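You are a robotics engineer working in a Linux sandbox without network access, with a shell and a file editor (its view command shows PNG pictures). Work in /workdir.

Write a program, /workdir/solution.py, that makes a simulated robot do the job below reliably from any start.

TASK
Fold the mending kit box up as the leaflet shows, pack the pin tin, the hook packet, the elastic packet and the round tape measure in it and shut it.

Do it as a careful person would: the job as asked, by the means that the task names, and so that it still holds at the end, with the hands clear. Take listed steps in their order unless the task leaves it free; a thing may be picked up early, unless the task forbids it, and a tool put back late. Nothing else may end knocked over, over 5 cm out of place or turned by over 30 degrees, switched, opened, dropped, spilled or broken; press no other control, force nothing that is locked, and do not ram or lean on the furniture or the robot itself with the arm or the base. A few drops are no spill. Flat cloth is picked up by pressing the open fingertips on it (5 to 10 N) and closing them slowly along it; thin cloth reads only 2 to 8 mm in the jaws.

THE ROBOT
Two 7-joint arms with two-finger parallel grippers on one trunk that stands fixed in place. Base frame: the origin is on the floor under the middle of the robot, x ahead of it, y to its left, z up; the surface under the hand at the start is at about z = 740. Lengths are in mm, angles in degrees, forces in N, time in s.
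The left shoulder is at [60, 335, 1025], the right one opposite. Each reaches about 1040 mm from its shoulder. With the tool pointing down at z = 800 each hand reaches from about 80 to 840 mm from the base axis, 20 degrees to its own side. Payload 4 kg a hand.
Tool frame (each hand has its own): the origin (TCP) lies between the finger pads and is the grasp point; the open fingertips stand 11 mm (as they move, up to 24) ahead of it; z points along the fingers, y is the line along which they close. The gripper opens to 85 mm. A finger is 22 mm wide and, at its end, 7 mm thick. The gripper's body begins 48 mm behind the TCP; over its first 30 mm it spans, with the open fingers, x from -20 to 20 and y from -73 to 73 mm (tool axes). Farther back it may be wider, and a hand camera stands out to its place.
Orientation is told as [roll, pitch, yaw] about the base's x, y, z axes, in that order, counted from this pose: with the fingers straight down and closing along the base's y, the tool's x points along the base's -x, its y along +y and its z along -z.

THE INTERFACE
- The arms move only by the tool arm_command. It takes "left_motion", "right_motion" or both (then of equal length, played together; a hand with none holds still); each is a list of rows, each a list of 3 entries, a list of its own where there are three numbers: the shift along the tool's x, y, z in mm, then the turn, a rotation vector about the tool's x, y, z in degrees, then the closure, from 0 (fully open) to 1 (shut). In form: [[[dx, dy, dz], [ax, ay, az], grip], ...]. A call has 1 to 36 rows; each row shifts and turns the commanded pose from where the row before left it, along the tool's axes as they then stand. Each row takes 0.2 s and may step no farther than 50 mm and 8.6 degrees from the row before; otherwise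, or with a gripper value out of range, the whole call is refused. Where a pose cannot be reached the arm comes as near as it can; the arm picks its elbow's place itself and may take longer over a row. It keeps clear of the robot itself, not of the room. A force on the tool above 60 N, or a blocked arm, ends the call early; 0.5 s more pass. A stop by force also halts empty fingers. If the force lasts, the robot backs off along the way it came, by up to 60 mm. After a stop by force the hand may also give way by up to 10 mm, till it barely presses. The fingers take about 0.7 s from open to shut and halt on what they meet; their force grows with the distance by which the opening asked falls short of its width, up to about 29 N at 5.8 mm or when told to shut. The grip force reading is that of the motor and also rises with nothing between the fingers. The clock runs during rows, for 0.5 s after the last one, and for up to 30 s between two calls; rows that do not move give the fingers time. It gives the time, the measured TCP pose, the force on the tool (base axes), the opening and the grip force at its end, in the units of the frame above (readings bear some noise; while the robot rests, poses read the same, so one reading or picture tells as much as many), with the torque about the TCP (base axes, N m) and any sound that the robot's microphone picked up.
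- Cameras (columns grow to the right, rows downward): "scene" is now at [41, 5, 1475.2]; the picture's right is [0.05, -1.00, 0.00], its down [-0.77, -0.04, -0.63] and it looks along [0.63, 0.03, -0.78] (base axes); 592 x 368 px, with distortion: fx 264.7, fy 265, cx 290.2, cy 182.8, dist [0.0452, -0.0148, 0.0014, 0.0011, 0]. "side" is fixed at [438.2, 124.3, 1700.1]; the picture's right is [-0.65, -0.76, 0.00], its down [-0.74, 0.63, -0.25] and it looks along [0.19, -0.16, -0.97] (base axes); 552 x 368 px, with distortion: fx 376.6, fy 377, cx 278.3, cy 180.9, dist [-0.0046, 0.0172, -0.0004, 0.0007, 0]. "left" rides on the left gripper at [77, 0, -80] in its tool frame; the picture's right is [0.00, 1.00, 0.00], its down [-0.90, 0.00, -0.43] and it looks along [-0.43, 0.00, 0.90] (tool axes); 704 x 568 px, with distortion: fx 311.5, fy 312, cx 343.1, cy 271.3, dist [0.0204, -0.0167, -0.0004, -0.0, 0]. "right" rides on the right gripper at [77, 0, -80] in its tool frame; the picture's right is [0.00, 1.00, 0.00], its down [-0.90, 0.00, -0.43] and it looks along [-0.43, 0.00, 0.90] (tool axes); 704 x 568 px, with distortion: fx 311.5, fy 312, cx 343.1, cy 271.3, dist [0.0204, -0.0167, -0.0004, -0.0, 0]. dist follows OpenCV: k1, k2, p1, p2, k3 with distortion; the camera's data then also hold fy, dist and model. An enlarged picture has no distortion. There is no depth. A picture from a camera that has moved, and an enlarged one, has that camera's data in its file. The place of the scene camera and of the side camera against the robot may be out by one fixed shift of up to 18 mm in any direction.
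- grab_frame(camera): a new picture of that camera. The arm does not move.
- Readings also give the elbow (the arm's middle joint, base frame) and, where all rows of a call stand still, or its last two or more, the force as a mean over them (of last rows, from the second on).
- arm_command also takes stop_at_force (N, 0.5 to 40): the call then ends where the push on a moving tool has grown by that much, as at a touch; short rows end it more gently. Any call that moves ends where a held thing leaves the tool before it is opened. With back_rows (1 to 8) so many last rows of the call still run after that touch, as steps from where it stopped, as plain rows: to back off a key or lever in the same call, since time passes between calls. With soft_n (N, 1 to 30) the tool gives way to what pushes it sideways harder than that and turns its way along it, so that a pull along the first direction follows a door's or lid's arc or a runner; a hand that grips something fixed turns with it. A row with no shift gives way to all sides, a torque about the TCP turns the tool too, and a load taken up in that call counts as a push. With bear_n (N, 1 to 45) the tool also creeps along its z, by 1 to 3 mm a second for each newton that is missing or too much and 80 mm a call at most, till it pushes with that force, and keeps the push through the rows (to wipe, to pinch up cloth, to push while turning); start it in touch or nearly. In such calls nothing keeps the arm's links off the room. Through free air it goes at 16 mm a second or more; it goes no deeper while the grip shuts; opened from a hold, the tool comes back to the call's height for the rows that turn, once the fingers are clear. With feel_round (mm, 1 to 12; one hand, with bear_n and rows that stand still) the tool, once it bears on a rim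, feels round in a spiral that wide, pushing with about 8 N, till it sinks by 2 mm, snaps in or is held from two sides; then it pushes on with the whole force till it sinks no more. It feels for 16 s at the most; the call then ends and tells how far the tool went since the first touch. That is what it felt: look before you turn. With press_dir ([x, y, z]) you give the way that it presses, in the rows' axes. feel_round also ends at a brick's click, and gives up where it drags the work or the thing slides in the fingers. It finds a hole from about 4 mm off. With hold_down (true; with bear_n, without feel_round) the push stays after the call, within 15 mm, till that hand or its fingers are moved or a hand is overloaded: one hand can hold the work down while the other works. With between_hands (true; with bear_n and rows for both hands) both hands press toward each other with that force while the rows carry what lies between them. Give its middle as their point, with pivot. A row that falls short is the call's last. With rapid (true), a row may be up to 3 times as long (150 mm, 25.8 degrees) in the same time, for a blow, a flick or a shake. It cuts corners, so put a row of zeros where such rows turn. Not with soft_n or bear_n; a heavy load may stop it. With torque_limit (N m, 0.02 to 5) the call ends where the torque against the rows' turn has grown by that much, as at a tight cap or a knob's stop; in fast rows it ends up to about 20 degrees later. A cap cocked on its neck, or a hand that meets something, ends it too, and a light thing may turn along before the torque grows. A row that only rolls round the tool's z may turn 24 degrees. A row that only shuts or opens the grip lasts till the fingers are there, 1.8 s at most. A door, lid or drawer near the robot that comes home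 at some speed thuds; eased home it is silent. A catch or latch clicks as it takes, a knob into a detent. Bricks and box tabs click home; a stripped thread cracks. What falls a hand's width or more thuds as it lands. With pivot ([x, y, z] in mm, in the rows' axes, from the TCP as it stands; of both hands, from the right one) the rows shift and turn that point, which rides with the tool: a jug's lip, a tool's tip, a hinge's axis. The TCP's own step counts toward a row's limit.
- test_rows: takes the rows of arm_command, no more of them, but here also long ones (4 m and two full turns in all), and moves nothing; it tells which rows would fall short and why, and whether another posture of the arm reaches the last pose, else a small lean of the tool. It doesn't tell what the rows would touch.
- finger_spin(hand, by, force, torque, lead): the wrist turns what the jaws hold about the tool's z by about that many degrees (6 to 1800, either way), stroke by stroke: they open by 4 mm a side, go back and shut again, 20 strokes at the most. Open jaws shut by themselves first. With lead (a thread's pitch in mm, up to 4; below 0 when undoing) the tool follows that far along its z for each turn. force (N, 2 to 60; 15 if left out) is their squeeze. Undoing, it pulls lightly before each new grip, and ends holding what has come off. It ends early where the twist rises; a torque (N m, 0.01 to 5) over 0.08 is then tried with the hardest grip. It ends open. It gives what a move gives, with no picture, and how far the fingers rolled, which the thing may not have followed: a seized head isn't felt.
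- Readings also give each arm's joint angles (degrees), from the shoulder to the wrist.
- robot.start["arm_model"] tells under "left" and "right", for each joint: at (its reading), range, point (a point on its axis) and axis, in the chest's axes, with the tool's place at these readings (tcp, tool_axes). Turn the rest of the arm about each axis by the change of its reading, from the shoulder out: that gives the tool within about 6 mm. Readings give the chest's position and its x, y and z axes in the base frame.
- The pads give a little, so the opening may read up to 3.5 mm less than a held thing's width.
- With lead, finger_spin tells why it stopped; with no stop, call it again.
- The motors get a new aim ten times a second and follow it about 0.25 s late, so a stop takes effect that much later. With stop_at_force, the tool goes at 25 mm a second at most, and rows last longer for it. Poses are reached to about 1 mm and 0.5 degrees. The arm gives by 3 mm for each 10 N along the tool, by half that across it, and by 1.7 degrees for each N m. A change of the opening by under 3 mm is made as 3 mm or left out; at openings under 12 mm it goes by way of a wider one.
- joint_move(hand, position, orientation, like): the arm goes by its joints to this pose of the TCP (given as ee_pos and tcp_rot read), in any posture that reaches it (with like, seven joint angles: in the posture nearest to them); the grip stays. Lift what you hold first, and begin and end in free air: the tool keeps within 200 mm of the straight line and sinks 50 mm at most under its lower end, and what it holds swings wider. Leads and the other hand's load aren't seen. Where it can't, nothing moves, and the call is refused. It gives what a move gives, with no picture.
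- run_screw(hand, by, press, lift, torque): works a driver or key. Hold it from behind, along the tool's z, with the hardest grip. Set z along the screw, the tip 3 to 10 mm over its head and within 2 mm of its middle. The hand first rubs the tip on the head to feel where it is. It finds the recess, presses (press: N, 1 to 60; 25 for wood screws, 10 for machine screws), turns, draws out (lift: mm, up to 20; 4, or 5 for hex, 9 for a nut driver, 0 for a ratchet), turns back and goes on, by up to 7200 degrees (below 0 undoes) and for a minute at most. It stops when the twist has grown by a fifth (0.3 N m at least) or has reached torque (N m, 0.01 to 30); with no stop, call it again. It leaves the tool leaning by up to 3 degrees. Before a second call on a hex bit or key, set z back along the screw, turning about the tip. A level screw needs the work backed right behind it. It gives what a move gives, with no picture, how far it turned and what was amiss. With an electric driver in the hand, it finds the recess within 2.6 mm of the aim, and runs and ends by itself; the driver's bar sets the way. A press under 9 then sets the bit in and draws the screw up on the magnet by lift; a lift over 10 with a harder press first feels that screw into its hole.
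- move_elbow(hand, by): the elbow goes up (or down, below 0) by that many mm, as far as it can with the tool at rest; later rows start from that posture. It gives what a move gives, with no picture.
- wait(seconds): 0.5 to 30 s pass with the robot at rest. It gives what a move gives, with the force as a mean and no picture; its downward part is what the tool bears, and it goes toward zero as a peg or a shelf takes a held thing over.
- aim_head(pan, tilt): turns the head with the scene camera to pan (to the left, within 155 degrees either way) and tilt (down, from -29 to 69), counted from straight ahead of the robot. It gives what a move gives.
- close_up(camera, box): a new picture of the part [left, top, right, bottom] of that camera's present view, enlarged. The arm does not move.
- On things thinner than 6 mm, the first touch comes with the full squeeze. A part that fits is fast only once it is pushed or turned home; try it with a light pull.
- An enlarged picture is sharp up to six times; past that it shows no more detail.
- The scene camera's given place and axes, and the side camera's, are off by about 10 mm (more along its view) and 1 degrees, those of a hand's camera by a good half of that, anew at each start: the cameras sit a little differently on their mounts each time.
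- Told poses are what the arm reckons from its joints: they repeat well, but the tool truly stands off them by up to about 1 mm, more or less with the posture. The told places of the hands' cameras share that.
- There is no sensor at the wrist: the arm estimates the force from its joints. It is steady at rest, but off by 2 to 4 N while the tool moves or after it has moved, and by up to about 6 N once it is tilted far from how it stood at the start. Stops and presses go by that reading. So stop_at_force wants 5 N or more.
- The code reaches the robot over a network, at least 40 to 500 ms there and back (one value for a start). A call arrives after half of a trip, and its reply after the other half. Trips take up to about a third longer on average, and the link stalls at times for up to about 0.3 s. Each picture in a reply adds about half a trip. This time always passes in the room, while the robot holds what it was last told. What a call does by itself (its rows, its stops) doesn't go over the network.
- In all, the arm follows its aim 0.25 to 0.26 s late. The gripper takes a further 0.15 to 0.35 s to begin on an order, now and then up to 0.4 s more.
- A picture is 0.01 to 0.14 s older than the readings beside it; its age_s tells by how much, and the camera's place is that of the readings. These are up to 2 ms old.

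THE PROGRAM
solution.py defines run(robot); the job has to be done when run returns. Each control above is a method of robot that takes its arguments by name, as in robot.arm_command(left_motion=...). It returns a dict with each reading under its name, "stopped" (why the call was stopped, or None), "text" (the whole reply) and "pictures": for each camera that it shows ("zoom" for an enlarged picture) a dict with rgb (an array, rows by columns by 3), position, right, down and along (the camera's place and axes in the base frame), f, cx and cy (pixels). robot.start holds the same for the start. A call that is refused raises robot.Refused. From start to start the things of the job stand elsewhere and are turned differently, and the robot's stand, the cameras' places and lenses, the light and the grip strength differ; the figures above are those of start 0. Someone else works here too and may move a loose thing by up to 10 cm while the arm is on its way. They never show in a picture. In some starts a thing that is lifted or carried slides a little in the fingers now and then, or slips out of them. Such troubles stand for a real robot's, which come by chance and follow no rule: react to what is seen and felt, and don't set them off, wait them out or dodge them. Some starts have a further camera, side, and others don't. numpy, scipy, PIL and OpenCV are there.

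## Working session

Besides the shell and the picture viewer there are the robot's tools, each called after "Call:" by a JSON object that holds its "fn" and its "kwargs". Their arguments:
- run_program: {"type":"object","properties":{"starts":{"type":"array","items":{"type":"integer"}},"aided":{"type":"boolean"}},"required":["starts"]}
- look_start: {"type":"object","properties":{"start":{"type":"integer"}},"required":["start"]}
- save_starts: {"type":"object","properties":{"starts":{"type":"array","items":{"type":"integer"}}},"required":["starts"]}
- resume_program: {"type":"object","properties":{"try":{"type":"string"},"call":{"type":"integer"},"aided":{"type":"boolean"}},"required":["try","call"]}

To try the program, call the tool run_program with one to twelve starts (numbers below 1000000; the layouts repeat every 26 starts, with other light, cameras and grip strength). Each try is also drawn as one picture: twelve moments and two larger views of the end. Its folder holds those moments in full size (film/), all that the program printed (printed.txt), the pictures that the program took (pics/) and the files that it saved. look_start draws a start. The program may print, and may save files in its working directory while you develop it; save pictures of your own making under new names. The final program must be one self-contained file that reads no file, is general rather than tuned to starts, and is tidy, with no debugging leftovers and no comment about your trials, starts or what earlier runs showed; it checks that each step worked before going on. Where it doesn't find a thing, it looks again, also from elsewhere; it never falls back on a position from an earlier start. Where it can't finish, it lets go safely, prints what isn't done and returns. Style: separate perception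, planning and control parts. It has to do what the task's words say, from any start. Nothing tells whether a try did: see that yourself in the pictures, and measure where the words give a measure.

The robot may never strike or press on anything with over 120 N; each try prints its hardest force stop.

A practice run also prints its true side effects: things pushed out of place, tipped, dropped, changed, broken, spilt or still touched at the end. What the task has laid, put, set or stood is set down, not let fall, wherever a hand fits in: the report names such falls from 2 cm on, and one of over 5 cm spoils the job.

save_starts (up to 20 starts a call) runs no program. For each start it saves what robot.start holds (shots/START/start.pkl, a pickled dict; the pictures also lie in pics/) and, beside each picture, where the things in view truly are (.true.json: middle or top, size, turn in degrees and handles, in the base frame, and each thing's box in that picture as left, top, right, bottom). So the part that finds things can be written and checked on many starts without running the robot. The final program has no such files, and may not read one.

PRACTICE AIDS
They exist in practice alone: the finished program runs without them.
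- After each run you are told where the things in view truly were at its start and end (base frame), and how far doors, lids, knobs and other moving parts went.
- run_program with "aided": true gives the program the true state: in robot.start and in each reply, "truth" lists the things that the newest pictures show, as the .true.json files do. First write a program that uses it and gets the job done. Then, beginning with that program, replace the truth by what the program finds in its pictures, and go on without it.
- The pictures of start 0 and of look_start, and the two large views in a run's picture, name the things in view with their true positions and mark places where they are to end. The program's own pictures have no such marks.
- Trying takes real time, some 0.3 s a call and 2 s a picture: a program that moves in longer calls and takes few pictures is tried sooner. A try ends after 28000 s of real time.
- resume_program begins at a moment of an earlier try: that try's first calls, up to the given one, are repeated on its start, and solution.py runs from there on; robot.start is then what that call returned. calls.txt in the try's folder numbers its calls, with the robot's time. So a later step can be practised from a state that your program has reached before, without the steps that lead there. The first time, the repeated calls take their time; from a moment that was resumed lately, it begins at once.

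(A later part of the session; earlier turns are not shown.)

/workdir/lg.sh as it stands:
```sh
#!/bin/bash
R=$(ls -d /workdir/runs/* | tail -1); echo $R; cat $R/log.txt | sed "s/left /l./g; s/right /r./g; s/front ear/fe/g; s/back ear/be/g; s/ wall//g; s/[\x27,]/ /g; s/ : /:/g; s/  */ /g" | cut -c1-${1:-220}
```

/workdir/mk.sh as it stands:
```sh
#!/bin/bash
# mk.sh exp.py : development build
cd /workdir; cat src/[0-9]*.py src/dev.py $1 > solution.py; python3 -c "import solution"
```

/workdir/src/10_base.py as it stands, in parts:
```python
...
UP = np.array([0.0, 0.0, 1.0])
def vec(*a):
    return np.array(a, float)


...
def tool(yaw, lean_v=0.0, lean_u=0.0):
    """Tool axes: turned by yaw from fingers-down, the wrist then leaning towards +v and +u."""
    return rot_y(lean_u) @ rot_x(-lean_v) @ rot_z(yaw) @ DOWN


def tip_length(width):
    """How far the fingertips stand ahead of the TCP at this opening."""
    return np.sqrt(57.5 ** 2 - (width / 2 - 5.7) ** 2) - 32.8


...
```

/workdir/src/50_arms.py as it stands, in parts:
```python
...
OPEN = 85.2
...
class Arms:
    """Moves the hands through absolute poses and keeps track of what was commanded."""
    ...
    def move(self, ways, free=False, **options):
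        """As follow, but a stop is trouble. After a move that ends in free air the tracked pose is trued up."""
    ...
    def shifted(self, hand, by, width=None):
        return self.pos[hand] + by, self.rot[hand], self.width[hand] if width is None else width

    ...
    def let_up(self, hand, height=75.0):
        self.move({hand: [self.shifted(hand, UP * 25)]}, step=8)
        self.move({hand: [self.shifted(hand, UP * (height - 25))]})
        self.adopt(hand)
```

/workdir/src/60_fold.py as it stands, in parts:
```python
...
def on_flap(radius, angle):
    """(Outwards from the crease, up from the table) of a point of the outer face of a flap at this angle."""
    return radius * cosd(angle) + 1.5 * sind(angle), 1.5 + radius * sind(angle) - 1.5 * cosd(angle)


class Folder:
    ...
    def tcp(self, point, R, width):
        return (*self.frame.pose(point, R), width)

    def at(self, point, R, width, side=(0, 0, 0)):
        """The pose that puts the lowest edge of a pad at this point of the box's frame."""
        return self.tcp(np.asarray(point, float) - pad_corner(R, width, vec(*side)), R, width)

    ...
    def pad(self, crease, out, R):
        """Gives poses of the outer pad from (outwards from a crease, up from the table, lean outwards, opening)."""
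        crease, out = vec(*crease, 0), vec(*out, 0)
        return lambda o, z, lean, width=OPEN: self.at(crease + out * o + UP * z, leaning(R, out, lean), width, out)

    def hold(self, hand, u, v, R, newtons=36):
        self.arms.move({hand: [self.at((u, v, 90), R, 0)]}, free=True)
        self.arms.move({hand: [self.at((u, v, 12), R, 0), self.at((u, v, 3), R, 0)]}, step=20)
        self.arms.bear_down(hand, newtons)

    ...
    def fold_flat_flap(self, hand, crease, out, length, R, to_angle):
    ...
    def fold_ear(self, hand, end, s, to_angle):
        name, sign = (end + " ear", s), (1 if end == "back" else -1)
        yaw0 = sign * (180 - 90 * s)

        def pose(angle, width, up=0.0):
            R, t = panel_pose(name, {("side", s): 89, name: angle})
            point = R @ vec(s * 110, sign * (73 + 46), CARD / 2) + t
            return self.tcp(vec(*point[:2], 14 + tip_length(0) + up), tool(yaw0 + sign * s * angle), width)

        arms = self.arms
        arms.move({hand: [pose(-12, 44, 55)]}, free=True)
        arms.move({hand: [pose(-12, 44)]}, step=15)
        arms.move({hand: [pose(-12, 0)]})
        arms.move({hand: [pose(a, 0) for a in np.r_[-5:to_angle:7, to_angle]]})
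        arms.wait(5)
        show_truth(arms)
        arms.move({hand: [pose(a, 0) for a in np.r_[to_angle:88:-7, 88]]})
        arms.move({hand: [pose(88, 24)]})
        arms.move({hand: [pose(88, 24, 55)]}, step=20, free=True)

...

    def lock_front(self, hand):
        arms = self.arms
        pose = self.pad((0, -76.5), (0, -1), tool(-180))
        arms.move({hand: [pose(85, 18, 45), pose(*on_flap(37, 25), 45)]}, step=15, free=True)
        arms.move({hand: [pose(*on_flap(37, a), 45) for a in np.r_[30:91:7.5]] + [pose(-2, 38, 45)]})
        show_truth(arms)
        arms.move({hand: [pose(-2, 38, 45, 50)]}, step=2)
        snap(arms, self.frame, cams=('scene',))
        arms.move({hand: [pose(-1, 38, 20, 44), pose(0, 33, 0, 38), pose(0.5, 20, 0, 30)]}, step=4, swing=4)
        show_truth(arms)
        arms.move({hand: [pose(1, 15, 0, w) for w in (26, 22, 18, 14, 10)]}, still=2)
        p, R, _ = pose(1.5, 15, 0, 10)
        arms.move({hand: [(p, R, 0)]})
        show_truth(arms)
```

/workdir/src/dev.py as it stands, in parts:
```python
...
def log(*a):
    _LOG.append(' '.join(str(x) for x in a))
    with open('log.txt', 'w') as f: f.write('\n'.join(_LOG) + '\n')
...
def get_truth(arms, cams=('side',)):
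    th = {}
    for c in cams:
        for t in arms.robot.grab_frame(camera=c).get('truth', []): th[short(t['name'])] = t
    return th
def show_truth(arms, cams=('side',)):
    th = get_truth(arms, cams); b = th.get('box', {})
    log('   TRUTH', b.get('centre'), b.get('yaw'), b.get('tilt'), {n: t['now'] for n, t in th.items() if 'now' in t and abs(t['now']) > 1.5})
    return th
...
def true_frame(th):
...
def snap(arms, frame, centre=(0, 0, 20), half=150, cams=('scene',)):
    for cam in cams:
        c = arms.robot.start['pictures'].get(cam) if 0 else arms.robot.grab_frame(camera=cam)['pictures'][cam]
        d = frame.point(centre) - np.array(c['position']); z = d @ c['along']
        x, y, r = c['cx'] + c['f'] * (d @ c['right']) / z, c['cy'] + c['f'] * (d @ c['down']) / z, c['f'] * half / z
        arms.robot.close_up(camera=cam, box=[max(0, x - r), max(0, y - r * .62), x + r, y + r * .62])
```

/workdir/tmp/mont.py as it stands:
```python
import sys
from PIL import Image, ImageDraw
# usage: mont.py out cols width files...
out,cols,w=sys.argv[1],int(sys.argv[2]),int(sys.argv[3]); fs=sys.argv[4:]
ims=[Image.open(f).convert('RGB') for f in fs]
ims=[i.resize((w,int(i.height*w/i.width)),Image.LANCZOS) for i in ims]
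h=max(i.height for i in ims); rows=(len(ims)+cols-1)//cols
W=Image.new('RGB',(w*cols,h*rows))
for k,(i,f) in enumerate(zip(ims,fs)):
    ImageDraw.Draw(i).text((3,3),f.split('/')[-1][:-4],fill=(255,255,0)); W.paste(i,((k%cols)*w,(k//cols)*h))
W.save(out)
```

```bash
cd /workdir && sed -i 's/^R=.*/R=$(ls -d \/workdir\/runs\/* | tail -1); echo $R; cat $R\/log.txt | sed "s\/left \/l.\/g; s\/right \/r.\/g; s\/front ear\/fe\/g; s\/back ear\/be\/g; s\/ wall\/\/g; s\/[\\x27,]\/ \/g; s\/ : \/:\/g; s\/  *\/ \/g" | cut -c1-${1:-220}/' lg.sh && ./lg.sh 260; python3 tmp/mont.py tmp/a.png 2 600 $(ls -d runs/* | tail -1)/pics/*zoom.png
```

```text
/workdir/runs/020_start19
t4 l [571 74 915] e[-0.3 0.1 -0.1] F[0 0 -2] w0 r [563 -60 915] e[0.1 0.6 0.1] F[2 1 1] w0 
t5 l [571 74 855] e[-0.6 -0.2 -0.1] F[2 0 -2] w0 
t6 l [571 74 768] e[-0.5 0.2 0.1] F[0 0 0] w0 
t9 l [572 74 767] e[0.3 -0.1 -0.6] F[-9 6 36] w0 
t11 r [467 27 837] e[0.1 0.8 0.2] F[0 1 1] w85 
t12 r [467 26 765] e[0.6 0.3 -0.4] F[1 2 0] w85 
t14 r [477 26 757] e[-8.0 1.8 1.8] F[-8 0 5] w86 
t17 r [485 25 780] e[-7.6 1.2 -2.2] F[-7 1 -1] w86 
 TRUTH [571.0 5.0 741.0] -4.0 0 { l.side:27.6}
t19 r [454 27 784] e[0.2 -0.1 0.3] F[3 2 0] w85 
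 TRUTH [571.0 5.0 741.0] -4.0 0 { l.side:7.9}
t24 r [528 15 791] e[-1.3 1.1 9.2] F[-5 -1 17] w30 
t25 r [527 16 784] e[-3.7 3.2 11.9] F[-7 1 23] w32 
t26 r [531 15 780] e[-2.9 4.8 10.6] F[-7 4 20] w31 
t27 r [531 14 780] e[-1.1 5.9 8.9] F[-4 7 17] w30 
 TRUTH [572.0 4.0 741.0] -4.0 0 { l.side:160.5 l.be:-77.6 l.fe:-77.6}
t34 r [481 17 840] e[0.2 -0.0 0.2] F[1 2 -1] w30 
 TRUTH [572.0 4.0 741.0] -4.0 0 { l.side:93.9 l.be:-43.1 l.fe:-43.1}
t35 r [674 11 837] e[-0.1 0.5 0.3] F[2 1 0] w85 
t36 r [674 11 765] e[-0.3 0.1 0.2] F[2 1 1] w85 
t38 r [665 10 758] e[8.8 -2.3 2.4] F[13 2 1] w86 
t41 r [655 10 784] e[7.1 -2.9 2.3] F[12 0 0] w86 
 TRUTH [570.0 4.0 741.0] -4.0 0 { r.side:34.1 l.be:-43.1 l.side:93.9}
t43 r [688 9 783] e[0.2 -0.5 -0.1] F[1 1 0] w85 
 TRUTH [570.0 4.0 741.0] -4.0 0 { r.side:11.8 l.be:-43.1 l.side:93.9}
t48 r [615 7 792] e[4.9 0.2 10.7] F[5 2 14] w30 
t49 r [614 7 788] e[8.5 0.7 16.4] F[8 3 21] w31 
t50 r [609 7 781] e[8.0 1.4 16.1] F[8 2 23] w31 
t51 r [609 7 781] e[7.0 2.0 14.9] F[7 4 22] w31 
 TRUTH [570.0 3.0 741.0] -5.0 0 { r.side:160.9 r.be:-78.5 r.fe:-78.6 l.be:-43.1 l.side:93.9}
t58 r [659 4 840] e[0.1 0.0 0.5] F[2 0 -2] w30 
 TRUTH [570.0 3.0 741.0] -5.0 0 { r.side:94.0 l.be:-43.1 r.be:-43.5 l.side:93.9 r.fe:-43.5}
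t61 r [661 -114 882] e[0.2 -0.0 -0.0] F[1 1 -1] w45 
t62 r [657 -122 833] e[0.0 0.3 -0.1] F[0 -1 1] w45 
t64 r [657 -123 778] e[0.1 -0.5 -0.3] F[1 1 0] w45 
t66 r [657 -123 779] e[0.1 -0.6 0.2] F[-1 1 1] w3 
t71 r [633 -34 779] e[-0.6 0.1 0.2] F[2 1 2] w3 
 TRUTH [570.0 3.0 741.0] -5.0 0 { r.fe:152.4 r.side:90.2 l.be:-43.1 r.be:-43.4 l.side:93.9}
t80 r [604 -75 778] e[-0.9 -0.5 -0.2] F[2 1 2] w3 
t81 r [603 -74 778] e[-1.3 -0.1 -0.7] F[1 1 0] w24 
t82 r [603 -75 832] e[-1.8 -0.3 -1.3] F[0 2 0] w24 
 TRUTH [570.0 3.0 741.0] -5.0 0 { r.fe:87.9 l.be:-43.1 r.be:-43.4 l.side:93.9 r.side:90.1}
t85 r [465 -106 834] e[0.8 0.7 0.8] F[2 0 -1] w43 
t88 r [465 -106 780] e[0.9 0.8 1.2] F[0 -1 0] w43 
t89 r [465 -106 780] e[0.8 0.8 1.4] F[0 0 2] w3 
t94 r [503 -24 780] e[1.1 -0.6 1.1] F[0 -2 1] w3 
 TRUTH [571.0 3.0 741.0] -5.0 0 { l.fe:152.8 l.side:90.4 l.be:-43.1 r.be:-43.4 r.side:90.1 r.fe:87.9}
t103 r [524 -68 780] e[0.8 0.3 1.5] F[-2 1 1] w3 
t104 r [525 -68 780] e[1.7 0.3 1.3] F[0 0 1] w24 
t105 r [525 -68 835] e[1.4 -0.1 1.5] F[1 1 0] w24 
 TRUTH [571.0 3.0 741.0] -5.0 0 { l.fe:88.3 l.be:-43.1 r.be:-43.4 l.side:90.5 r.side:90.1 r.fe:87.9}
t107 r [559 -147 872] e[0.1 -0.1 0.2] F[1 2 0] w85 
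t108 l [571 73 770] e[-0.6 -0.5 -22.2] F[2 -1 -2] w0 
t109 l [571 72 820] e[-0.8 -1.2 -22.2] F[1 -1 -1] w0 
t110 l [575 41 856] e[0.6 1.0 0.6] F[1 0 -3] w0 
t112 l [574 42 768] e[0.5 1.2 0.3] F[1 0 1] w0 
t114 l [575 41 768] e[0.6 0.8 -0.5] F[-9 7 36] w0 
 TRUTH [568.0 5.0 741.0] -5.0 0 { r.side:90.1 l.side:90.5 r.be:-43.4 r.fe:87.9 l.be:-43.1 l.fe:88.3}
t115 r [556 -138 834] e[-0.5 0.5 0.2] F[0 1 0] w85 
t116 r [556 -138 761] e[0.2 0.4 -0.7] F[0 1 1] w85 
t118 r [558 -131 752] e[0.1 -11.0 1.0] F[-1 -15 7] w86 
t121 r [559 -119 784] e[0.4 -10.6 0.9] F[-3 -13 6] w86 
 TRUTH [569.0 5.0 741.0] -5.0 0 { inner:25.0 wall top:14.9 r.fe:87.9 l.fe:88.3 r.side:90.1 l.side:90.5 r.be:-43.4 l.be:-43.1}
t123 r [556 -150 780] e[0.3 0.6 -0.6] F[2 -1 0] w85 
 TRUTH [569.0 5.0 741.0] -5.0 0 { inner:8.2 r.side:90.1 l.side:90.5 l.fe:88.3 r.fe:87.9 r.be:-43.4 l.be:-43.1}
t128 r [564 -47 862] e[0.0 -0.0 -0.3] F[0 -1 3] w85 
 TRUTH [570.0 5.0 741.0] -5.0 0 { inner:17.6 wall top:7.9 r.side:90.1 l.side:90.5 front:79.4 l.fe:89.1 r.fe:89.0 r.be:-43.4 l.be:-43.1}
t131 r [552 -196 838] e[0.3 -0.3 -0.6] F[2 2 0] w85 
t132 r [552 -196 838] e[0.2 0.2 0.1] F[2 2 0] w0 
 TRUTH [570.0 5.0 741.0] -5.0 0 { inner:10.0 r.side:90.1 l.side:90.5 r.be:-43.4 r.fe:89.0 l.be:-43.1 l.fe:89.1 front:36.9}
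 TRUTH [570.0 5.0 741.0] -5.0 0 { inner:10.0 r.side:90.1 l.side:90.5 r.be:-43.4 r.fe:89.0 l.be:-43.1 l.fe:89.1 front:36.9}
t136 r [555 -175 783] e[0.4 -1.2 -1.0] F[1 1 1] w0 
t141 r [566 -45 827] e[0.7 -0.2 2.1] F[2 -2 5] w0 
 TRUTH [570.0 4.0 741.0] -5.0 0 { inner:25.4 wall top:49.6 front:90.5 l.fe:90.1 r.fe:90.1 r.side:90.1 l.side:90.5 r.be:-43.4 l.be:-43.1}
t143 r [567 -40 797] e[1.0 3.7 6.1] F[2 3 9] w0 
 TRUTH [571.0 4.0 741.0] -5.0 0 { inner:30.3 wall top:98.4 front:90.5 l.fe:90.0 r.fe:90.0 r.side:90.2 l.side:90.5 r.be:-43.4 l.be:-43.1}
t151 r [560 -111 853] e[-0.2 0.3 0.9] F[1 1 0] w0 
 TRUTH [571.0 4.0 741.0] -5.0 0 { inner:14.8 wall top:56.8 r.side:90.2 front:51.7 l.side:90.5 l.fe:89.5 r.fe:89.1 r.be:-43.4 l.be:-43.1}
t153 r [557 -149 849] e[0.1 0.0 0.7] F[3 0 0] w85 
 TRUTH [571.0 4.0 741.0] -5.0 0 { inner:14.8 wall top:56.8 r.side:90.2 l.side:90.5 front:51.7 r.be:-43.4 r.fe:89.1 l.be:-43.1 l.fe:89.5}
t155 r [563 -84 794] e[0.2 -0.2 -0.1] F[1 -1 0] w85 
t157 r [566 -50 817] e[0.2 -1.9 0.5] F[0 -2 0] w85 
 TRUTH [571.0 4.0 741.0] -5.0 0 { inner:14.8 wall top:56.8 front:90.3 r.fe:89.8 l.fe:89.8 r.side:90.2 l.side:90.5 r.be:-43.4 l.be:-43.1}
t160 r [565 -69 811] e[0.7 -1.5 0.4] F[0 -1 2] w50 
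t164 r [566 -58 789] e[0.9 -0.1 5.4] F[0 -3 9] w31 
 TRUTH [571.0 4.0 741.0] -5.0 0 { wall top:98.5 inner:37.9 front:90.5 r.fe:90.0 l.fe:90.0 r.side:90.2 l.side:90.5 r.be:-43.4 l.be:-43.1}
t166 r [566 -65 785] e[1.6 3.5 5.3] F[3 3 7] w20 
t167 r [566 -65 785] e[1.6 3.9 5.3] F[2 3 7] w20 
 TRUTH [571.0 4.0 741.0] -5.0 0 { wall top:95.8 inner:63.8 front:88.7 r.fe:89.5 l.fe:89.6 r.side:90.2 l.side:90.5 r.be:-43.4 l.be:-43.1}
t169 r [566 -64 786] e[2.0 4.7 6.0] F[0 3 2] w30 
t171 r [565 -69 860] e[0.3 -0.2 -0.1] F[-1 1 0] w30 
 TRUTH [571.0 4.0 741.0] -5.0 0 { inner:33.7 wall top:57.4 r.side:90.2 l.side:90.5 front:52.2 l.fe:89.4 r.fe:89.1 r.be:-43.4 l.be:-43.1}
```

```bash
cd /workdir && sed -n 88,105p runs/020_start19/calls.txt | cut -c1-150 | tr '\n' ';'; grep -n "sound\|click" runs/020_start19/log.txt
```

```text
88 152.6 s arm_command;89 152.6 s grab_frame;90 154.8 s arm_command;91 157.4 s arm_command;92 157.5 s grab_frame;93 160.3 s arm_command;94 160.3 s grab_frame;95 160.4 s close_up;96 164.2 s arm_command;97 164.3 s grab_frame;98 166.3 s arm_command;99 167.1 s arm_command;100 167.1 s grab_frame;101 169.2 s arm_command;102 170.9 s arm_command;103 170.9 s grab_frame;104 171.0 s grab_frame;105 171.1 s close_up;
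```

View /workdir/tmp/a.png

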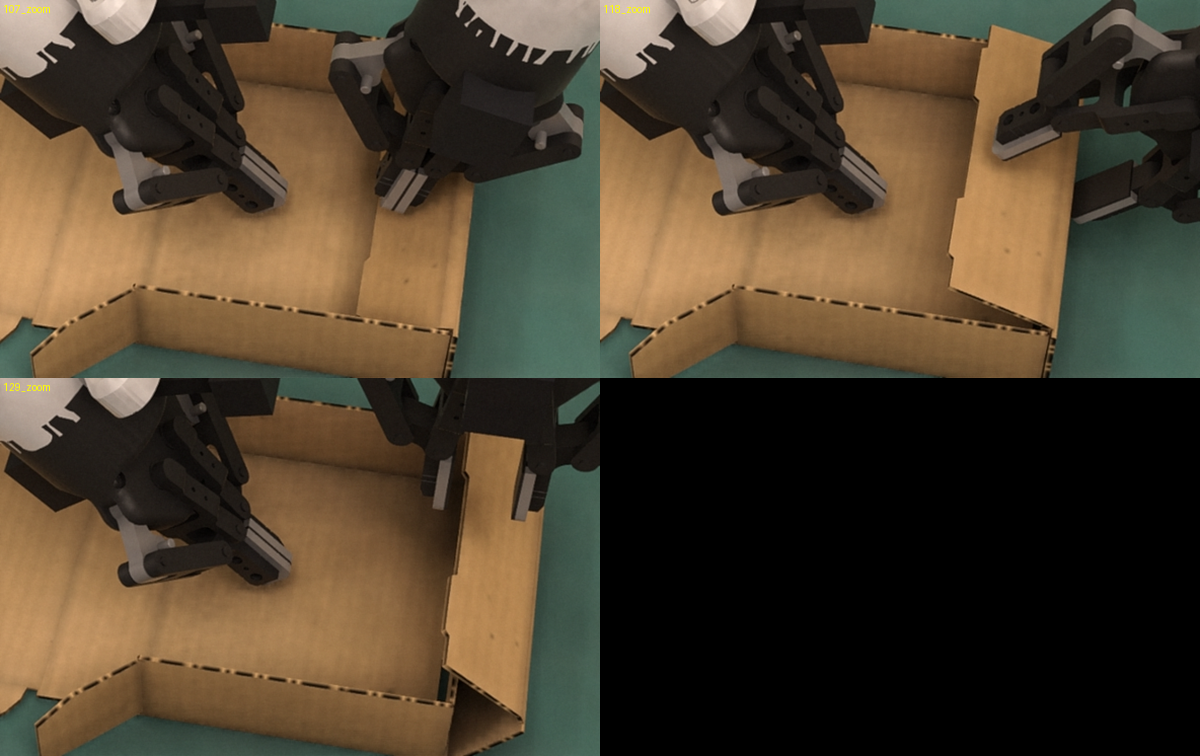

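```bash
cd /workdir && cat > exp.py <<'EOF'
def run(robot):
    arms = Arms(robot); f = true_frame(get_truth(arms, ('side', 'scene'))); k = Folder(arms, f)
    L, F = f.lid_hand, f.front_hand
    pose = k.pad((0, -76.5), (0, -1), tool(-180))
    arms.move({F: [pose(0.5, 25, 0, 38)]}, still=3)
    arms.move({F: [pose(0.5, 5, 0, 38)]}, step=5)
    show_truth(arms)
    for w in (30, 24, 18, 12):
        arms.move({F: [pose(0.5, 5, 0, w)]}, still=3)
        show_truth(arms)
    p, R, _ = pose(1.5, 5, 0, 10)
    arms.move({F: [(p, R, 0)]}, still=3)
    show_truth(arms)
    snap(arms, f, centre=(0, -70, 20), half=90, cams=(L,))
    for z in (3, 6, 9, 12):
        arms.move({F: [(p + UP * z, R, 0)]})
        show_truth(arms)
    log(arms.reading['text'])
    arms.move({F: [arms.shifted(F, 0, 30)]})
    show_truth(arms)
    snap(arms, f, centre=(0, -70, 20), half=90, cams=(L,))
EOF
./mk.sh exp.py
```

```text
(no output)
```

Call:
{"fn": "resume_program", "kwargs": {"try": "020_start19", "call": 96, "aided": true}}

```text
start 19: the program ran to its end; ended at 183 s after 29 calls; force stops 0; side effects: kit box is still touched; picture: runs/021_start19/film.png
truly, at the start (base frame, mm): mending kit box middle [567.0, 6.0, 741.0], turned -4.0 degrees; pin tin middle [607.0, -267.0, 749.0], turned -136.0 degrees; mending kit box inside top [567.0, 8.0, 743.0], turned -4.0 degrees; hook packet middle [570.0, -367.0, 749.0], turned -100.0 degrees; elastic packet middle [680.0, 417.0, 749.0], turned -139.0 degrees; round tape measure middle [546.0, 451.0, 749.0], turned 98.0 degrees; mending kit box left lid wing middle [480.0, 213.0, 741.0], turned to 0.0 degrees (shut 90.0, open 0.0); mending kit box lid middle [580.0, 203.0, 741.0], turned to 0.0 degrees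 (shut 90.0, open 0.0); mending kit box lid flap middle [586.0, 295.0, 741.0], turned to 0.0 degrees (shut 90.0, open 0.0); mending kit box inner wall middle [557.0, -150.0, 741.0], turned to 0.0 degrees (shut 90.0, open 0.0); mending kit box left back ear middle [463.0, 114.0, 741.0], turned to 0.0 degrees (shut 90.0, open 0.0); mending kit box wall top middle [559.0, -122.0, 741.0], turned to -0.0 degrees (shut 90.0, open 0.0); mending kit box back wall middle [574.0, 107.0, 741.0], turned to -0.0 degrees (shut 90.0, open 0.0); mending kit box front wall middle [560.0, -95.0, 741.0], turned to -0.0 degrees (shut 90.0, open 0.0); mending kit box left front ear middle [450.0, -89.0, 741.0], turned to -0.0 degrees (shut 90.0, open 0.0); mending kit box right lid wing middle [681.0, 200.0, 741.0], turned to 0.0 degrees (shut 90.0, open 0.0)
truly, at the end (base frame, mm): mending kit box middle [571.0, 3.0, 741.0], turned -6.0 degrees; pin tin middle [607.0, -267.0, 749.0], turned -136.0 degrees; mending kit box inside top [571.0, 5.0, 743.0], turned -6.0 degrees; hook packet middle [570.0, -367.0, 749.0], turned -100.0 degrees; elastic packet middle [680.0, 417.0, 749.0], turned -139.0 degrees; round tape measure middle [546.0, 451.0, 749.0], turned 98.0 degrees; mending kit box inner wall middle [564.0, -66.0, 768.0], turned to 102.2 degrees (shut 90.0, open 0.0); mending kit box front wall middle [563.0, -73.0, 766.0], turned to 89.6 degrees (shut 90.0, open 0.0); mending kit box wall top middle [564.0, -70.0, 791.0], turned to 76.8 degrees (shut 90.0, open 0.0); mending kit box left front ear middle [507.0, -64.0, 766.0], turned to 89.6 degrees (shut 90.0, open 0.0); mending kit box right front ear middle [621.0, -75.0, 766.0], turned to 89.6 degrees (shut 90.0, open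 0.0); mending kit box back wall middle [581.0, 104.0, 741.0], turned to 0.0 degrees (shut 90.0, open 0.0); mending kit box right side middle [657.0, -5.0, 766.0], turned to 90.2 degrees (shut 90.0, open 0.0); mending kit box left side middle [485.0, 12.0, 766.0], turned to 90.5 degrees (shut 90.0, open 0.0); mending kit box right back ear middle [685.0, 86.0, 766.0], turned to -43.4 degrees (shut 90.0, open 0.0); mending kit box left back ear middle [476.0, 107.0, 766.0], turned to -43.1 degrees (shut 90.0, open 0.0)
truly, parts that move: mending kit box left lid wing turns from 90 (shut) to 0 (open) degrees: 0 at the start, 0 to 0 on the way, -0 at the end; mending kit box lid turns from 90 (shut) to 0 (open) degrees: 0 at the start, -0.1 to 0 on the way, -0 at the end; mending kit box lid flap turns from 90 (shut) to 0 (open) degrees: 0 at the start, 0 to 0 on the way, 0 at the end; mending kit box inner wall turns from 90 (shut) to 0 (open) degrees: 0 at the start, 0 to 108.3 on the way, 102.2 at the end; mending kit box left back ear turns from 90 (shut) to 0 (open) degrees: 0 at the start, -77.6 to 0 on the way, -43.1 at the end; mending kit box wall top turns from 90 (shut) to 0 (open) degrees: -0 at the start, -0.5 to 98.5 on the way, 76.8 at the end; mending kit box back wall turns from 90 (shut) to 0 (open) degrees: -0 at the start, -0 to 0.4 on the way, 0 at the end; mending kit box front wall turns from 90 (shut) to 0 (open) degrees: -0 at the start, -0 to 90.5 on the way, 89.6 at the end
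```

```bash
cd /workdir && ./lg.sh 160; python3 tmp/mont.py tmp/a.png 2 700 $(ls -d runs/* | tail -1)/pics/*zoom.png
```

```text
/workdir/runs/021_start19
t166 r [566 -54 786] e[0.7 -0.3 -2.0] F[2 -2 5] w39 
t167 r [566 -54 766] e[0.6 -0.2 -1.8] F[2 0 6] w40 
 TRUTH [571.0 4.0 741.0] -5.0 0 { inner:41.9 front:90.5 wall top:98.1 r.fe:90.0 l.fe:90.0 r.side:90.2 l.side:90.5 r.be:-43.4 l.be:-43.1}
t169 r [566 -57 766] e[0.4 0.4 -2.9] F[1 1 3] w34 
 TRUTH [571.0 4.0 741.0] -5.0 0 { inner:52.5 front:88.5 wall top:96.9 l.fe:89.5 r.fe:89.5 r.side:90.2 l.side:90.5 r.be:-43.4 l.be:-43.1}
t171 r [565 -61 767] e[0.3 -0.1 -2.6] F[-1 -1 6] w26 
 TRUTH [571.0 4.0 741.0] -5.0 0 { inner:62.1 front:88.8 wall top:96.9 l.fe:89.6 r.fe:89.6 r.side:90.2 l.side:90.5 r.be:-43.4 l.be:-43.1}
t172 r [565 -62 767] e[0.7 1.3 -2.6] F[2 2 3] w24 
 TRUTH [571.0 4.0 741.0] -5.0 0 { inner:72.5 front:88.7 wall top:89.7 l.fe:89.6 r.fe:89.5 r.side:90.2 l.side:90.5 r.be:-43.4 l.be:-43.1}
t175 r [565 -66 767] e[0.4 1.2 -2.5] F[3 1 2] w18 
 TRUTH [571.0 4.0 741.0] -5.0 0 { inner:95.1 front:89.0 wall top:75.2 l.fe:89.6 r.fe:89.6 r.side:90.2 l.side:90.5 r.be:-43.4 l.be:-43.1}
t176 r [565 -69 767] e[0.5 -0.3 -2.5] F[1 -1 5] w9 
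 TRUTH [571.0 4.0 741.0] -5.0 0 { front:89.9 inner:108.3 wall top:71.8 l.fe:89.6 r.fe:89.6 r.side:90.2 l.side:90.5 r.be:-43.4 l.be:-43.1}
t178 r [565 -69 767] e[0.5 -0.3 -5.5] F[2 0 0] w9 
 TRUTH [571.0 4.0 741.0] -5.0 0 { front:89.9 inner:108.2 wall top:72.0 l.fe:89.6 r.fe:89.6 r.side:90.2 l.side:90.5 r.be:-43.4 l.be:-43.1}
t178 r [565 -69 767] e[0.5 -0.3 -8.5] F[4 1 -5] w9 
 TRUTH [571.0 4.0 741.0] -6.0 0 { front:89.9 inner:108.2 wall top:72.0 l.fe:89.6 r.fe:89.6 r.side:90.2 l.side:90.5 r.be:-43.4 l.be:-43.1}
t179 r [565 -69 767] e[0.5 -0.4 -11.5] F[6 2 -10] w9 
 TRUTH [571.0 4.0 741.0] -6.0 0 { front:89.9 inner:108.2 wall top:72.0 l.fe:89.6 r.fe:89.6 r.side:90.2 l.side:90.5 r.be:-43.4 l.be:-43.1}
t180 r [564 -69 768] e[-0.2 -0.7 -13.3] F[6 1 -13] w9 
 TRUTH [571.0 4.0 742.0] -6.0 0 { front:89.9 inner:108.2 wall top:72.0 l.fe:89.6 r.fe:89.6 r.side:90.2 l.side:90.5 r.be:-43.4 l.be:-43.1}
time: 180.2
left_ee_pos: [578.4 39.1 767.6]
left_tcp_rot: [-1.1 40.7 84.3]
left_ft_force: [-4.6 3.2 35.4]
left_still pressing with: 36
left_wrist_torque: [-0.12 0.13 -0.07]
left_gripper_width: 0.0
left_gripper_force: 21.1
left_joint angles: [-4.3 60.3 -24.4 85.8 -32.9 38.1 114.0]
left_elbow: [423.0 363.0 1236.1]
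right_ee_pos: [564.1 -69.4 768.4]
right_tcp_rot: [0.3 -0.3 174.5]
right_ft_force: [5.6 1.4 -12.9]
right_wrist_torque: [-0.22 -0.32 -0.3]
right_gripper_width: 9.2
right_gripper_force: 9.6
right_joint angles: [34.7 52.4 13.9 79.1 -14.2 50.6 -22.4]
right_elbow: [338.1 -144.0 1280.0]
r.joints allow a turn about the tool s z of: [180.0 -240.0]
chest position: [-0.5 0.1 1024.9]
chest axes: [[1.0 0.0 0.0004] [0.0 1.0 0.0] [-0.0004 0.0 1.0]]
head pan tilt: [4.3 52.3]
t183 r [564 -69 767] e[-0.6 -0.5 -14.3] F[1 0 -1] w30 
 TRUTH [571.0 3.0 741.0] -6.0 0 { inner:102.4 front:89.6 wall top:76.6 l.fe:89.6 r.fe:89.6 r.side:90.2 l.side:90.5 r.be:-43.4 l.be:-43.1}
```

```bash
cd /workdir && tail -5 runs/021_start19/calls.txt
python3 - <<'EOF'
s=open('src/60_fold.py').read()
s=s.replace("def pose(angle, width, up=0.0):","def pose(angle, width, up=0.0):").replace("tool(yaw0 + sign * s * angle), width)","tool(yaw0 + sign * s * max(angle, -12)), width)")
s=s.replace("pose(-12, 44, 55)","pose(-35, 44, 55)").replace("pose(-12, 44)","pose(-35, 44)").replace("pose(-12, 0)","pose(-35, 0)").replace("np.r_[-5:to_angle:7, to_angle]","np.r_[-26:to_angle:7, to_angle]")
a=s.index('    def lock_front')
s=s[:a]+'''    def lock_front(self, hand):
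        arms = self.arms
        pose = self.pad((0, -76.5), (0, -1), tool(-180))
        arms.move({hand: [pose(85, 18, 45), pose(*on_flap(37, 25), 45)]}, step=15, free=True)
        arms.move({hand: [pose(*on_flap(37, a), 45) for a in np.r_[30:91:7.5]] + [pose(-2, 38, 45)]})
        arms.move({hand: [pose(-2, 38, 45, 50)]}, step=2)
        arms.move({hand: [pose(-1, 38, 20, 44), pose(0, 33, 0, 38), pose(0.5, 5, 0, 38)]}, step=5, swing=4)
        for width in (30, 24, 18, 12):
            arms.move({hand: [pose(0.5, 4, 0, width)]}, still=3)
        p, R, _ = pose(1.5, 4, 0, 10)
        arms.move({hand: [(p, R, 0)]}, still=3)
        show_truth(arms)

    def grip_front(self, hand):
        def pose(z, width):
            return self.tcp(vec(0, -73.2, z + tip_length(0)), tool(-180), width)
        self.arms.move({hand: [pose(75, 34)]}, free=True)
        self.arms.move({hand: [pose(18, 34)]}, step=15)
        self.arms.move({hand: [pose(18, 0)]})

    def let_go(self, hand):
        self.arms.move({hand: [self.arms.shifted(hand, 0, 34)]})
        self.arms.move({hand: [self.arms.shifted(hand, UP * 70)]}, step=20, free=True)


'''
open('src/60_fold.py','w').write(s)
EOF
cat > exp.py <<'EOF'
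def run(robot):
    arms = Arms(robot); f = true_frame(get_truth(arms, ('side', 'scene'))); k = Folder(arms, f)
    L, F = f.lid_hand, f.front_hand
    arms.move({F: [arms.shifted(F, UP * 70)]}, free=True)
    arms.move({F: [arms.shifted(F, 0, 0)]})
    for z in (54, 48, 42, 36, 54):
        arms.move({F: [k.at((0, -71, z), tool(-180), 0)]}, step=5)
        show_truth(arms)
    arms.move({F: [arms.shifted(F, UP * 25)]}, free=True)
    k.grip_front(F)
    arms.let_up(L, 110)
    k.frame = true_frame(show_truth(arms))
    for s in (1, -1):
        k.fold_ear(L, 'back', s, 150)
        show_truth(arms)
    k.let_go(F)
    k.frame = true_frame(show_truth(arms))
    arms.move({L: [k.at((-130, 260, 130), tool(90, 40), OPEN)], F: [k.at((0, -40, 130), tool(-90, -40), 0)]}, free=True)
    k.hold(F, 0, 165, tool(-90, -40))
    for s in (-1, 1):
        k.fold_flat_flap(L, (82 * s, 213), (s, 0), 41, tool(90, 40), 152)
        k.frame = true_frame(show_truth(arms))
    arms.move({L: [k.at((60, 330, 130), tool(180), OPEN)]}, free=True)
    k.fold_flat_flap(L, (0, 268.6), (0, 1), 40, tool(180), 165)
    show_truth(arms)
    arms.let_up(F, 100)
    show_truth(arms)
    snap(arms, f, centre=(0, 100, 20), half=230)
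EOF
./mk.sh exp.py
```

```text
121 180.3 s grab_frame
122 183.1 s arm_command
123 183.2 s grab_frame
124 183.3 s grab_frame
125 183.4 s close_up
```

Call:
{"fn": "resume_program", "kwargs": {"try": "021_start19", "call": 122, "aided": true}}

```text
start 19: the program crashed; ended at 290 s after 66 calls; force stops 0; side effects: kit box lid is still touched; picture: runs/022_start19/film.png
truly, at the start (base frame, mm): mending kit box middle [567.0, 6.0, 741.0], turned -4.0 degrees; pin tin middle [607.0, -267.0, 749.0], turned -136.0 degrees; mending kit box inside top [567.0, 8.0, 743.0], turned -4.0 degrees; hook packet middle [570.0, -367.0, 749.0], turned -100.0 degrees; elastic packet middle [680.0, 417.0, 749.0], turned -139.0 degrees; round tape measure middle [546.0, 451.0, 749.0], turned 98.0 degrees; mending kit box left lid wing middle [480.0, 213.0, 741.0], turned to 0.0 degrees (shut 90.0, open 0.0); mending kit box lid middle [580.0, 203.0, 741.0], turned to 0.0 degrees (shut 90.0, open 0.0); mending kit box lid flap middle [586.0, 295.0, 741.0], turned to 0.0 degrees (shut 90.0, open 0.0); mending kit box inner wall middle [557.0, -150.0, 741.0], turned to 0.0 degrees (shut 90.0, open 0.0); mending kit box left back ear middle [463.0, 114.0, 741.0], turned to 0.0 degrees (shut 90.0, open 0.0); mending kit box wall top middle [559.0, -122.0, 741.0], turned to -0.0 degrees (shut 90.0, open 0.0); mending kit box back wall middle [574.0, 107.0, 741.0], turned to -0.0 degrees (shut 90.0, open 0.0); mending kit box front wall middle [560.0, -95.0, 741.0], turned to -0.0 degrees (shut 90.0, open 0.0); mending kit box left front ear middle [450.0, -89.0, 741.0], turned to -0.0 degrees (shut 90.0, open 0.0); mending kit box right lid wing middle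 [681.0, 200.0, 741.0], turned to 0.0 degrees (shut 90.0, open 0.0)
truly, at the end (base frame, mm): mending kit box middle [578.0, 7.0, 742.0], turned -6.0 degrees; pin tin middle [607.0, -267.0, 749.0], turned -136.0 degrees; mending kit box inside top [578.0, 8.0, 743.0], turned -6.0 degrees; hook packet middle [570.0, -367.0, 749.0], turned -100.0 degrees; elastic packet middle [680.0, 417.0, 749.0], turned -139.0 degrees; round tape measure middle [546.0, 451.0, 749.0], turned 98.0 degrees; mending kit box right lid wing middle [697.0, 196.0, 745.0], turned to 12.1 degrees (shut 90.0, open 0.0); mending kit box lid middle [597.0, 203.0, 741.0], turned to 0.1 degrees (shut 90.0, open 0.0); mending kit box back wall middle [588.0, 107.0, 741.0], turned to -0.1 degrees (shut 90.0, open 0.0); mending kit box left back ear middle [527.0, 89.0, 765.0], turned to 82.6 degrees (shut 90.0, open 0.0); mending kit box right back ear middle [644.0, 75.0, 766.0], turned to 87.7 degrees (shut 90.0, open 0.0); mending kit box left lid wing middle [497.0, 216.0, 742.0], turned to 2.6 degrees (shut 90.0, open 0.0); mending kit box lid flap middle [606.0, 294.0, 741.0], turned to 0.0 degrees (shut 90.0, open 0.0); mending kit box left side middle [493.0, 15.0, 766.0], turned to 91.4 degrees (shut 90.0, open 0.0); mending kit box right side middle [664.0, -2.0, 766.0], turned to 90.0 degrees (shut 90.0, open 0.0); mending kit box inner wall middle [571.0, -63.0, 766.0], turned to 87.4 degrees (shut 90.0, open 0.0)
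truly, parts that move: mending kit box left lid wing turns from 90 (shut) to 0 (open) degrees: 0 at the start, 0 to 2.6 on the way, 2.6 at the end; mending kit box lid turns from 90 (shut) to 0 (open) degrees: 0 at the start, 0 to 0.1 on the way, 0.1 at the end; mending kit box lid flap turns from 90 (shut) to 0 (open) degrees: 0 at the start, 0 to 0 on the way, 0 at the end; mending kit box inner wall turns from 90 (shut) to 0 (open) degrees: 0 at the start, 0 to 108.3 on the way, 87.4 at the end; mending kit box left back ear turns from 90 (shut) to 0 (open) degrees: 0 at the start, -43.1 to 141.4 on the way, 82.6 at the end; mending kit box wall top turns from 90 (shut) to 0 (open) degrees: -0 at the start, -0 to 98.5 on the way, 91.8 at the end; mending kit box back wall turns from 90 (shut) to 0 (open) degrees: -0 at the start, -1.1 to 0.4 on the way, -0.1 at the end; mending kit box front wall turns from 90 (shut) to 0 (open) degrees: -0 at the start, -0 to 90.6 on the way, 89.4 at the end
Traceback (most recent call last):
  File "solution.py", line 479, in run
    k.fold_flat_flap(L, (82 * s, 213), (s, 0), 41, tool(90, 40), 152)
    ~~~~~~~~~~~~~~~~^^^^^^^^^^^^^^^^^^^^^^^^^^^^^^^^^^^^^^^^^^^^^^^^^
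  File "solution.py", line 326, in fold_flat_flap
    self.pry(hand, pose, length, angle=40)
    ~~~~~~~~^^^^^^^^^^^^^^^^^^^^^^^^^^^^^^
  File "solution.py", line 321, in pry
    arms.move({hand: [pose(*on_flap(length + 10, angle), 3), pose(length + 12, 12, 25)]}, step=8, free=True)
    ~~~~~~~~~^^^^^^^^^^^^^^^^^^^^^^^^^^^^^^^^^^^^^^^^^^^^^^^^^^^^^^^^^^^^^^^^^^^^^^^^^^^^^^^^^^^^^^^^^^^^^^^
  File "solution.py", line 237, in move
    raise Trouble(why)
<run_path>.Trouble: left hand out of reach, approached as far as the arm can: row 6 (row 6: joint 4 at its end (1 is at the shoulder); short by 7.0 mm and 6.0 degrees)
```

```bash
cd /workdir && ./lg.sh 160; python3 tmp/mont.py tmp/a.png 1 800 $(ls -d runs/* | tail -1)/pics/*zoom.png
```

```text
/workdir/runs/022_start19
t184 r [563 -69 846] e[-0.3 -0.3 8.6] F[0 1 0] w30 
t186 r [563 -69 846] e[0.0 0.2 0.4] F[0 0 0] w0 
t188 r [564 -67 818] e[-0.0 -0.0 -0.0] F[1 1 1] w0 
 TRUTH [571.0 3.0 741.0] -6.0 0 { wall top:77.8 inner:101.2 front:89.6 l.fe:89.6 r.fe:89.6 r.side:90.2 l.side:90.5 r.be:-43.4 l.be:-43.1}
t189 r [565 -66 817] e[0.7 0.8 4.3] F[-1 0 8] w0 [ heard: click click ]
 TRUTH [571.0 3.0 741.0] -6.0 0 { wall top:80.5 inner:98.6 front:89.7 r.fe:89.6 l.fe:89.6 r.side:90.2 l.side:90.5 r.be:-43.4 l.be:-43.1}
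t190 r [565 -66 816] e[1.0 1.3 9.9] F[-4 0 16] w0 
 TRUTH [571.0 3.0 741.0] -6.0 0 { wall top:82.5 inner:96.6 front:90.5 r.fe:90.0 l.fe:90.0 r.side:90.2 l.side:90.5 r.be:-43.4 l.be:-43.1}
t191 r [565 -66 815] e[0.9 1.8 14.8] F[-7 -2 24] w0 
 TRUTH [571.0 3.0 741.0] -6.0 0 { wall top:92.9 inner:86.2 front:90.6 r.fe:90.1 l.fe:90.1 r.side:90.2 l.side:90.5 r.be:-43.4 l.be:-43.1}
t192 r [565 -68 818] e[0.5 -0.2 -0.4] F[0 2 -1] w0 
 TRUTH [571.0 3.0 741.0] -6.0 0 { wall top:93.1 inner:86.1 front:89.4 r.fe:89.6 l.fe:89.6 r.side:90.2 l.side:90.5 r.be:-43.4 l.be:-43.1}
t193 r [564 -67 844] e[0.3 0.4 0.5] F[1 0 0] w0 
t194 r [564 -69 839] e[0.3 0.3 -0.0] F[0 1 2] w34 
t196 r [564 -69 782] e[0.4 0.5 -0.0] F[1 2 0] w34 
t197 r [564 -70 783] e[-0.2 -0.1 0.6] F[0 0 0] w10 
t199 l [575 40 770] e[-3.5 1.2 -22.0] F[0 -1 -2] w0 
t200 l [576 39 855] e[-2.8 0.4 -22.1] F[1 1 -2] w0 
 TRUTH [572.0 4.0 742.0] -6.0 0 { wall top:93.0 front:89.8 inner:87.6 l.fe:89.6 r.fe:89.6 l.side:90.5 r.side:90.2 l.be:-43.1 r.be:-43.4}
t202 l [697 102 833] e[0.9 0.2 -0.7] F[1 -1 3] w44 
t203 l [697 102 778] e[0.6 -0.0 -0.5] F[-1 -1 1] w44 
t205 l [694 103 777] e[-1.9 0.7 -1.1] F[-4 1 1] w3 
t211 l [638 29 778] e[-1.3 -1.4 -0.6] F[-1 -1 0] w3 
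 TRUTH [573.0 5.0 742.0] -6.0 0 { wall top:93.0 front:89.5 inner:87.5 r.be:150.1 r.side:90.0 l.fe:89.6 r.fe:89.6 l.side:90.5}
t219 l [619 73 778] e[-1.1 -0.9 -0.9] F[-3 -3 0] w3 
t220 l [620 74 778] e[-0.5 -0.0 -0.8] F[0 1 0] w24 
t221 l [620 74 833] e[-0.5 0.2 -0.4] F[0 0 -1] w24 
 TRUTH [573.0 3.0 742.0] -6.0 0 { wall top:93.0 front:89.8 inner:87.6 l.fe:89.6 r.fe:89.6 r.be:87.8 r.side:90.0 l.side:90.5}
t225 l [470 125 833] e[-0.6 -0.9 -0.5] F[1 0 0] w43 
t226 l [471 126 777] e[-0.2 0.5 -1.8] F[0 0 2] w43 
t227 l [474 128 778] e[2.8 1.6 -0.6] F[4 2 2] w3 
t233 l [522 48 779] e[10.5 4.2 0.7] F[15 5 -2] w4 
 TRUTH [572.0 4.0 743.0] -10.0 1 { wall top:93.0 front:89.4 inner:87.5 l.be:141.4 l.side:89.6 l.fe:89.6 r.fe:89.6 r.side:90.0 r.be:87.7}
t242 l [540 82 777] e[1.0 -0.2 -1.4] F[2 -3 0] w3 
t243 l [539 83 778] e[0.3 0.1 -0.4] F[0 -1 0] w24 
t244 l [540 82 833] e[0.5 -0.3 -0.8] F[1 -1 -2] w24 
 TRUTH [572.0 4.0 742.0] -6.0 0 { wall top:93.3 front:89.8 inner:87.3 l.fe:89.6 r.fe:89.6 l.be:82.6 l.side:91.4 r.side:90.0 r.be:87.7}
t246 r [564 -69 783] e[0.1 0.2 0.4] F[0 0 1] w34 
t248 r [564 -69 853] e[0.4 0.6 0.4] F[1 2 -1] w34 
 TRUTH [572.0 4.0 742.0] -6.0 0 { wall top:91.8 l.be:82.6 front:89.4 inner:87.4 l.fe:89.6 r.fe:89.6 l.side:91.4 r.be:87.7 r.side:90.0}
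t252 l [469 274 884] e[0.3 -0.6 -0.7] F[0 -1 -1] w85 r [568 -42 895] e[0.5 1.2 0.4] F[2 2 -1] w0 
t254 r [590 162 855] e[1.4 1.2 0.1] F[0 1 1] w0 
t255 r [588 160 768] e[0.1 0.0 0.5] F[2 2 2] w0 
t258 r [589 161 767] e[0.7 0.5 -0.7] F[-9 -10 37] w0 
t259 l [505 224 836] e[0.0 -0.0 -0.6] F[0 1 -2] w85 
t261 l [505 223 765] e[0.5 -0.8 -0.0] F[1 1 -1] w85 
t263 l [517 222 756] e[-6.1 0.0 1.4] F[-12 2 8] w86 
t266 l [530 221 776] e[0.5 -0.5 -1.3] F[1 -2 -1] w85 
 TRUTH [577.0 6.0 742.0] -6.0 0 { l.lid wing:2.3 l.be:82.6 r.be:87.7 l.side:91.4 r.side:90.0 inner:87.4}
t268 l [491 225 783] e[-0.3 -0.6 -0.3] F[3 -1 0] w85 
 TRUTH [577.0 6.0 742.0] -6.0 0 { l.lid wing:2.3 l.be:82.6 r.be:87.7 l.side:91.4 r.side:90.0 inner:87.4}
t272 l [551 227 784] e[-0.4 -0.4 -0.6] F[-1 -1 0] w30 
 TRUTH [577.0 6.0 742.0] -6.0 0 { l.lid wing:2.6 l.be:82.6 r.be:87.7 l.side:91.4 r.side:90.0 inner:87.4}
t279 l [512 230 832] e[-0.5 -0.9 -0.8] F[1 -1 -1] w30 
 TRUTH [577.0 6.0 742.0] -6.0 0 { l.lid wing:2.6 l.be:82.6 r.be:87.7 l.side:91.4 r.side:90.0 inner:87.4}
t281 l [689 208 837] e[0.1 0.4 -0.3] F[0 -2 -2] w85 
t282 l [689 208 765] e[0.1 1.0 -0.5] F[1 -1 -2] w85 
t284 l [679 210 757] e[7.9 0.9 2.0] F[14 -3 -2] w86 
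t287 l [671 211 779] e[6.6 1.1 1.9] F[11 -1 -1] w86 
 TRUTH [578.0 7.0 742.0] -6.0 0 { r.lid wing:34.6 l.be:82.6 r.be:87.7 l.lid wing:2.6 l.side:91.4 r.side:90.0 inner:87.4}
t290 l [695 207 784] e[-7.0 0.9 0.3] F[-1 -1 -2] w85 [ l.hand out of reach approached as far as the arm can: row 6 (row 6: joint 4 at its end (1 is at the shoulTraceback (most recent call last):
  File "/workdir/tmp/mont.py", line 5, in <module>
    ims=[Image.open(f).convert('RGB') for f in fs]
         ~~~~~~~~~~^^^
    fp = builtins.open(filename, "rb")
FileNotFoundError: [Errno 2] No such file or directory: 'runs/022_start19/pics/*zoom.png'
```

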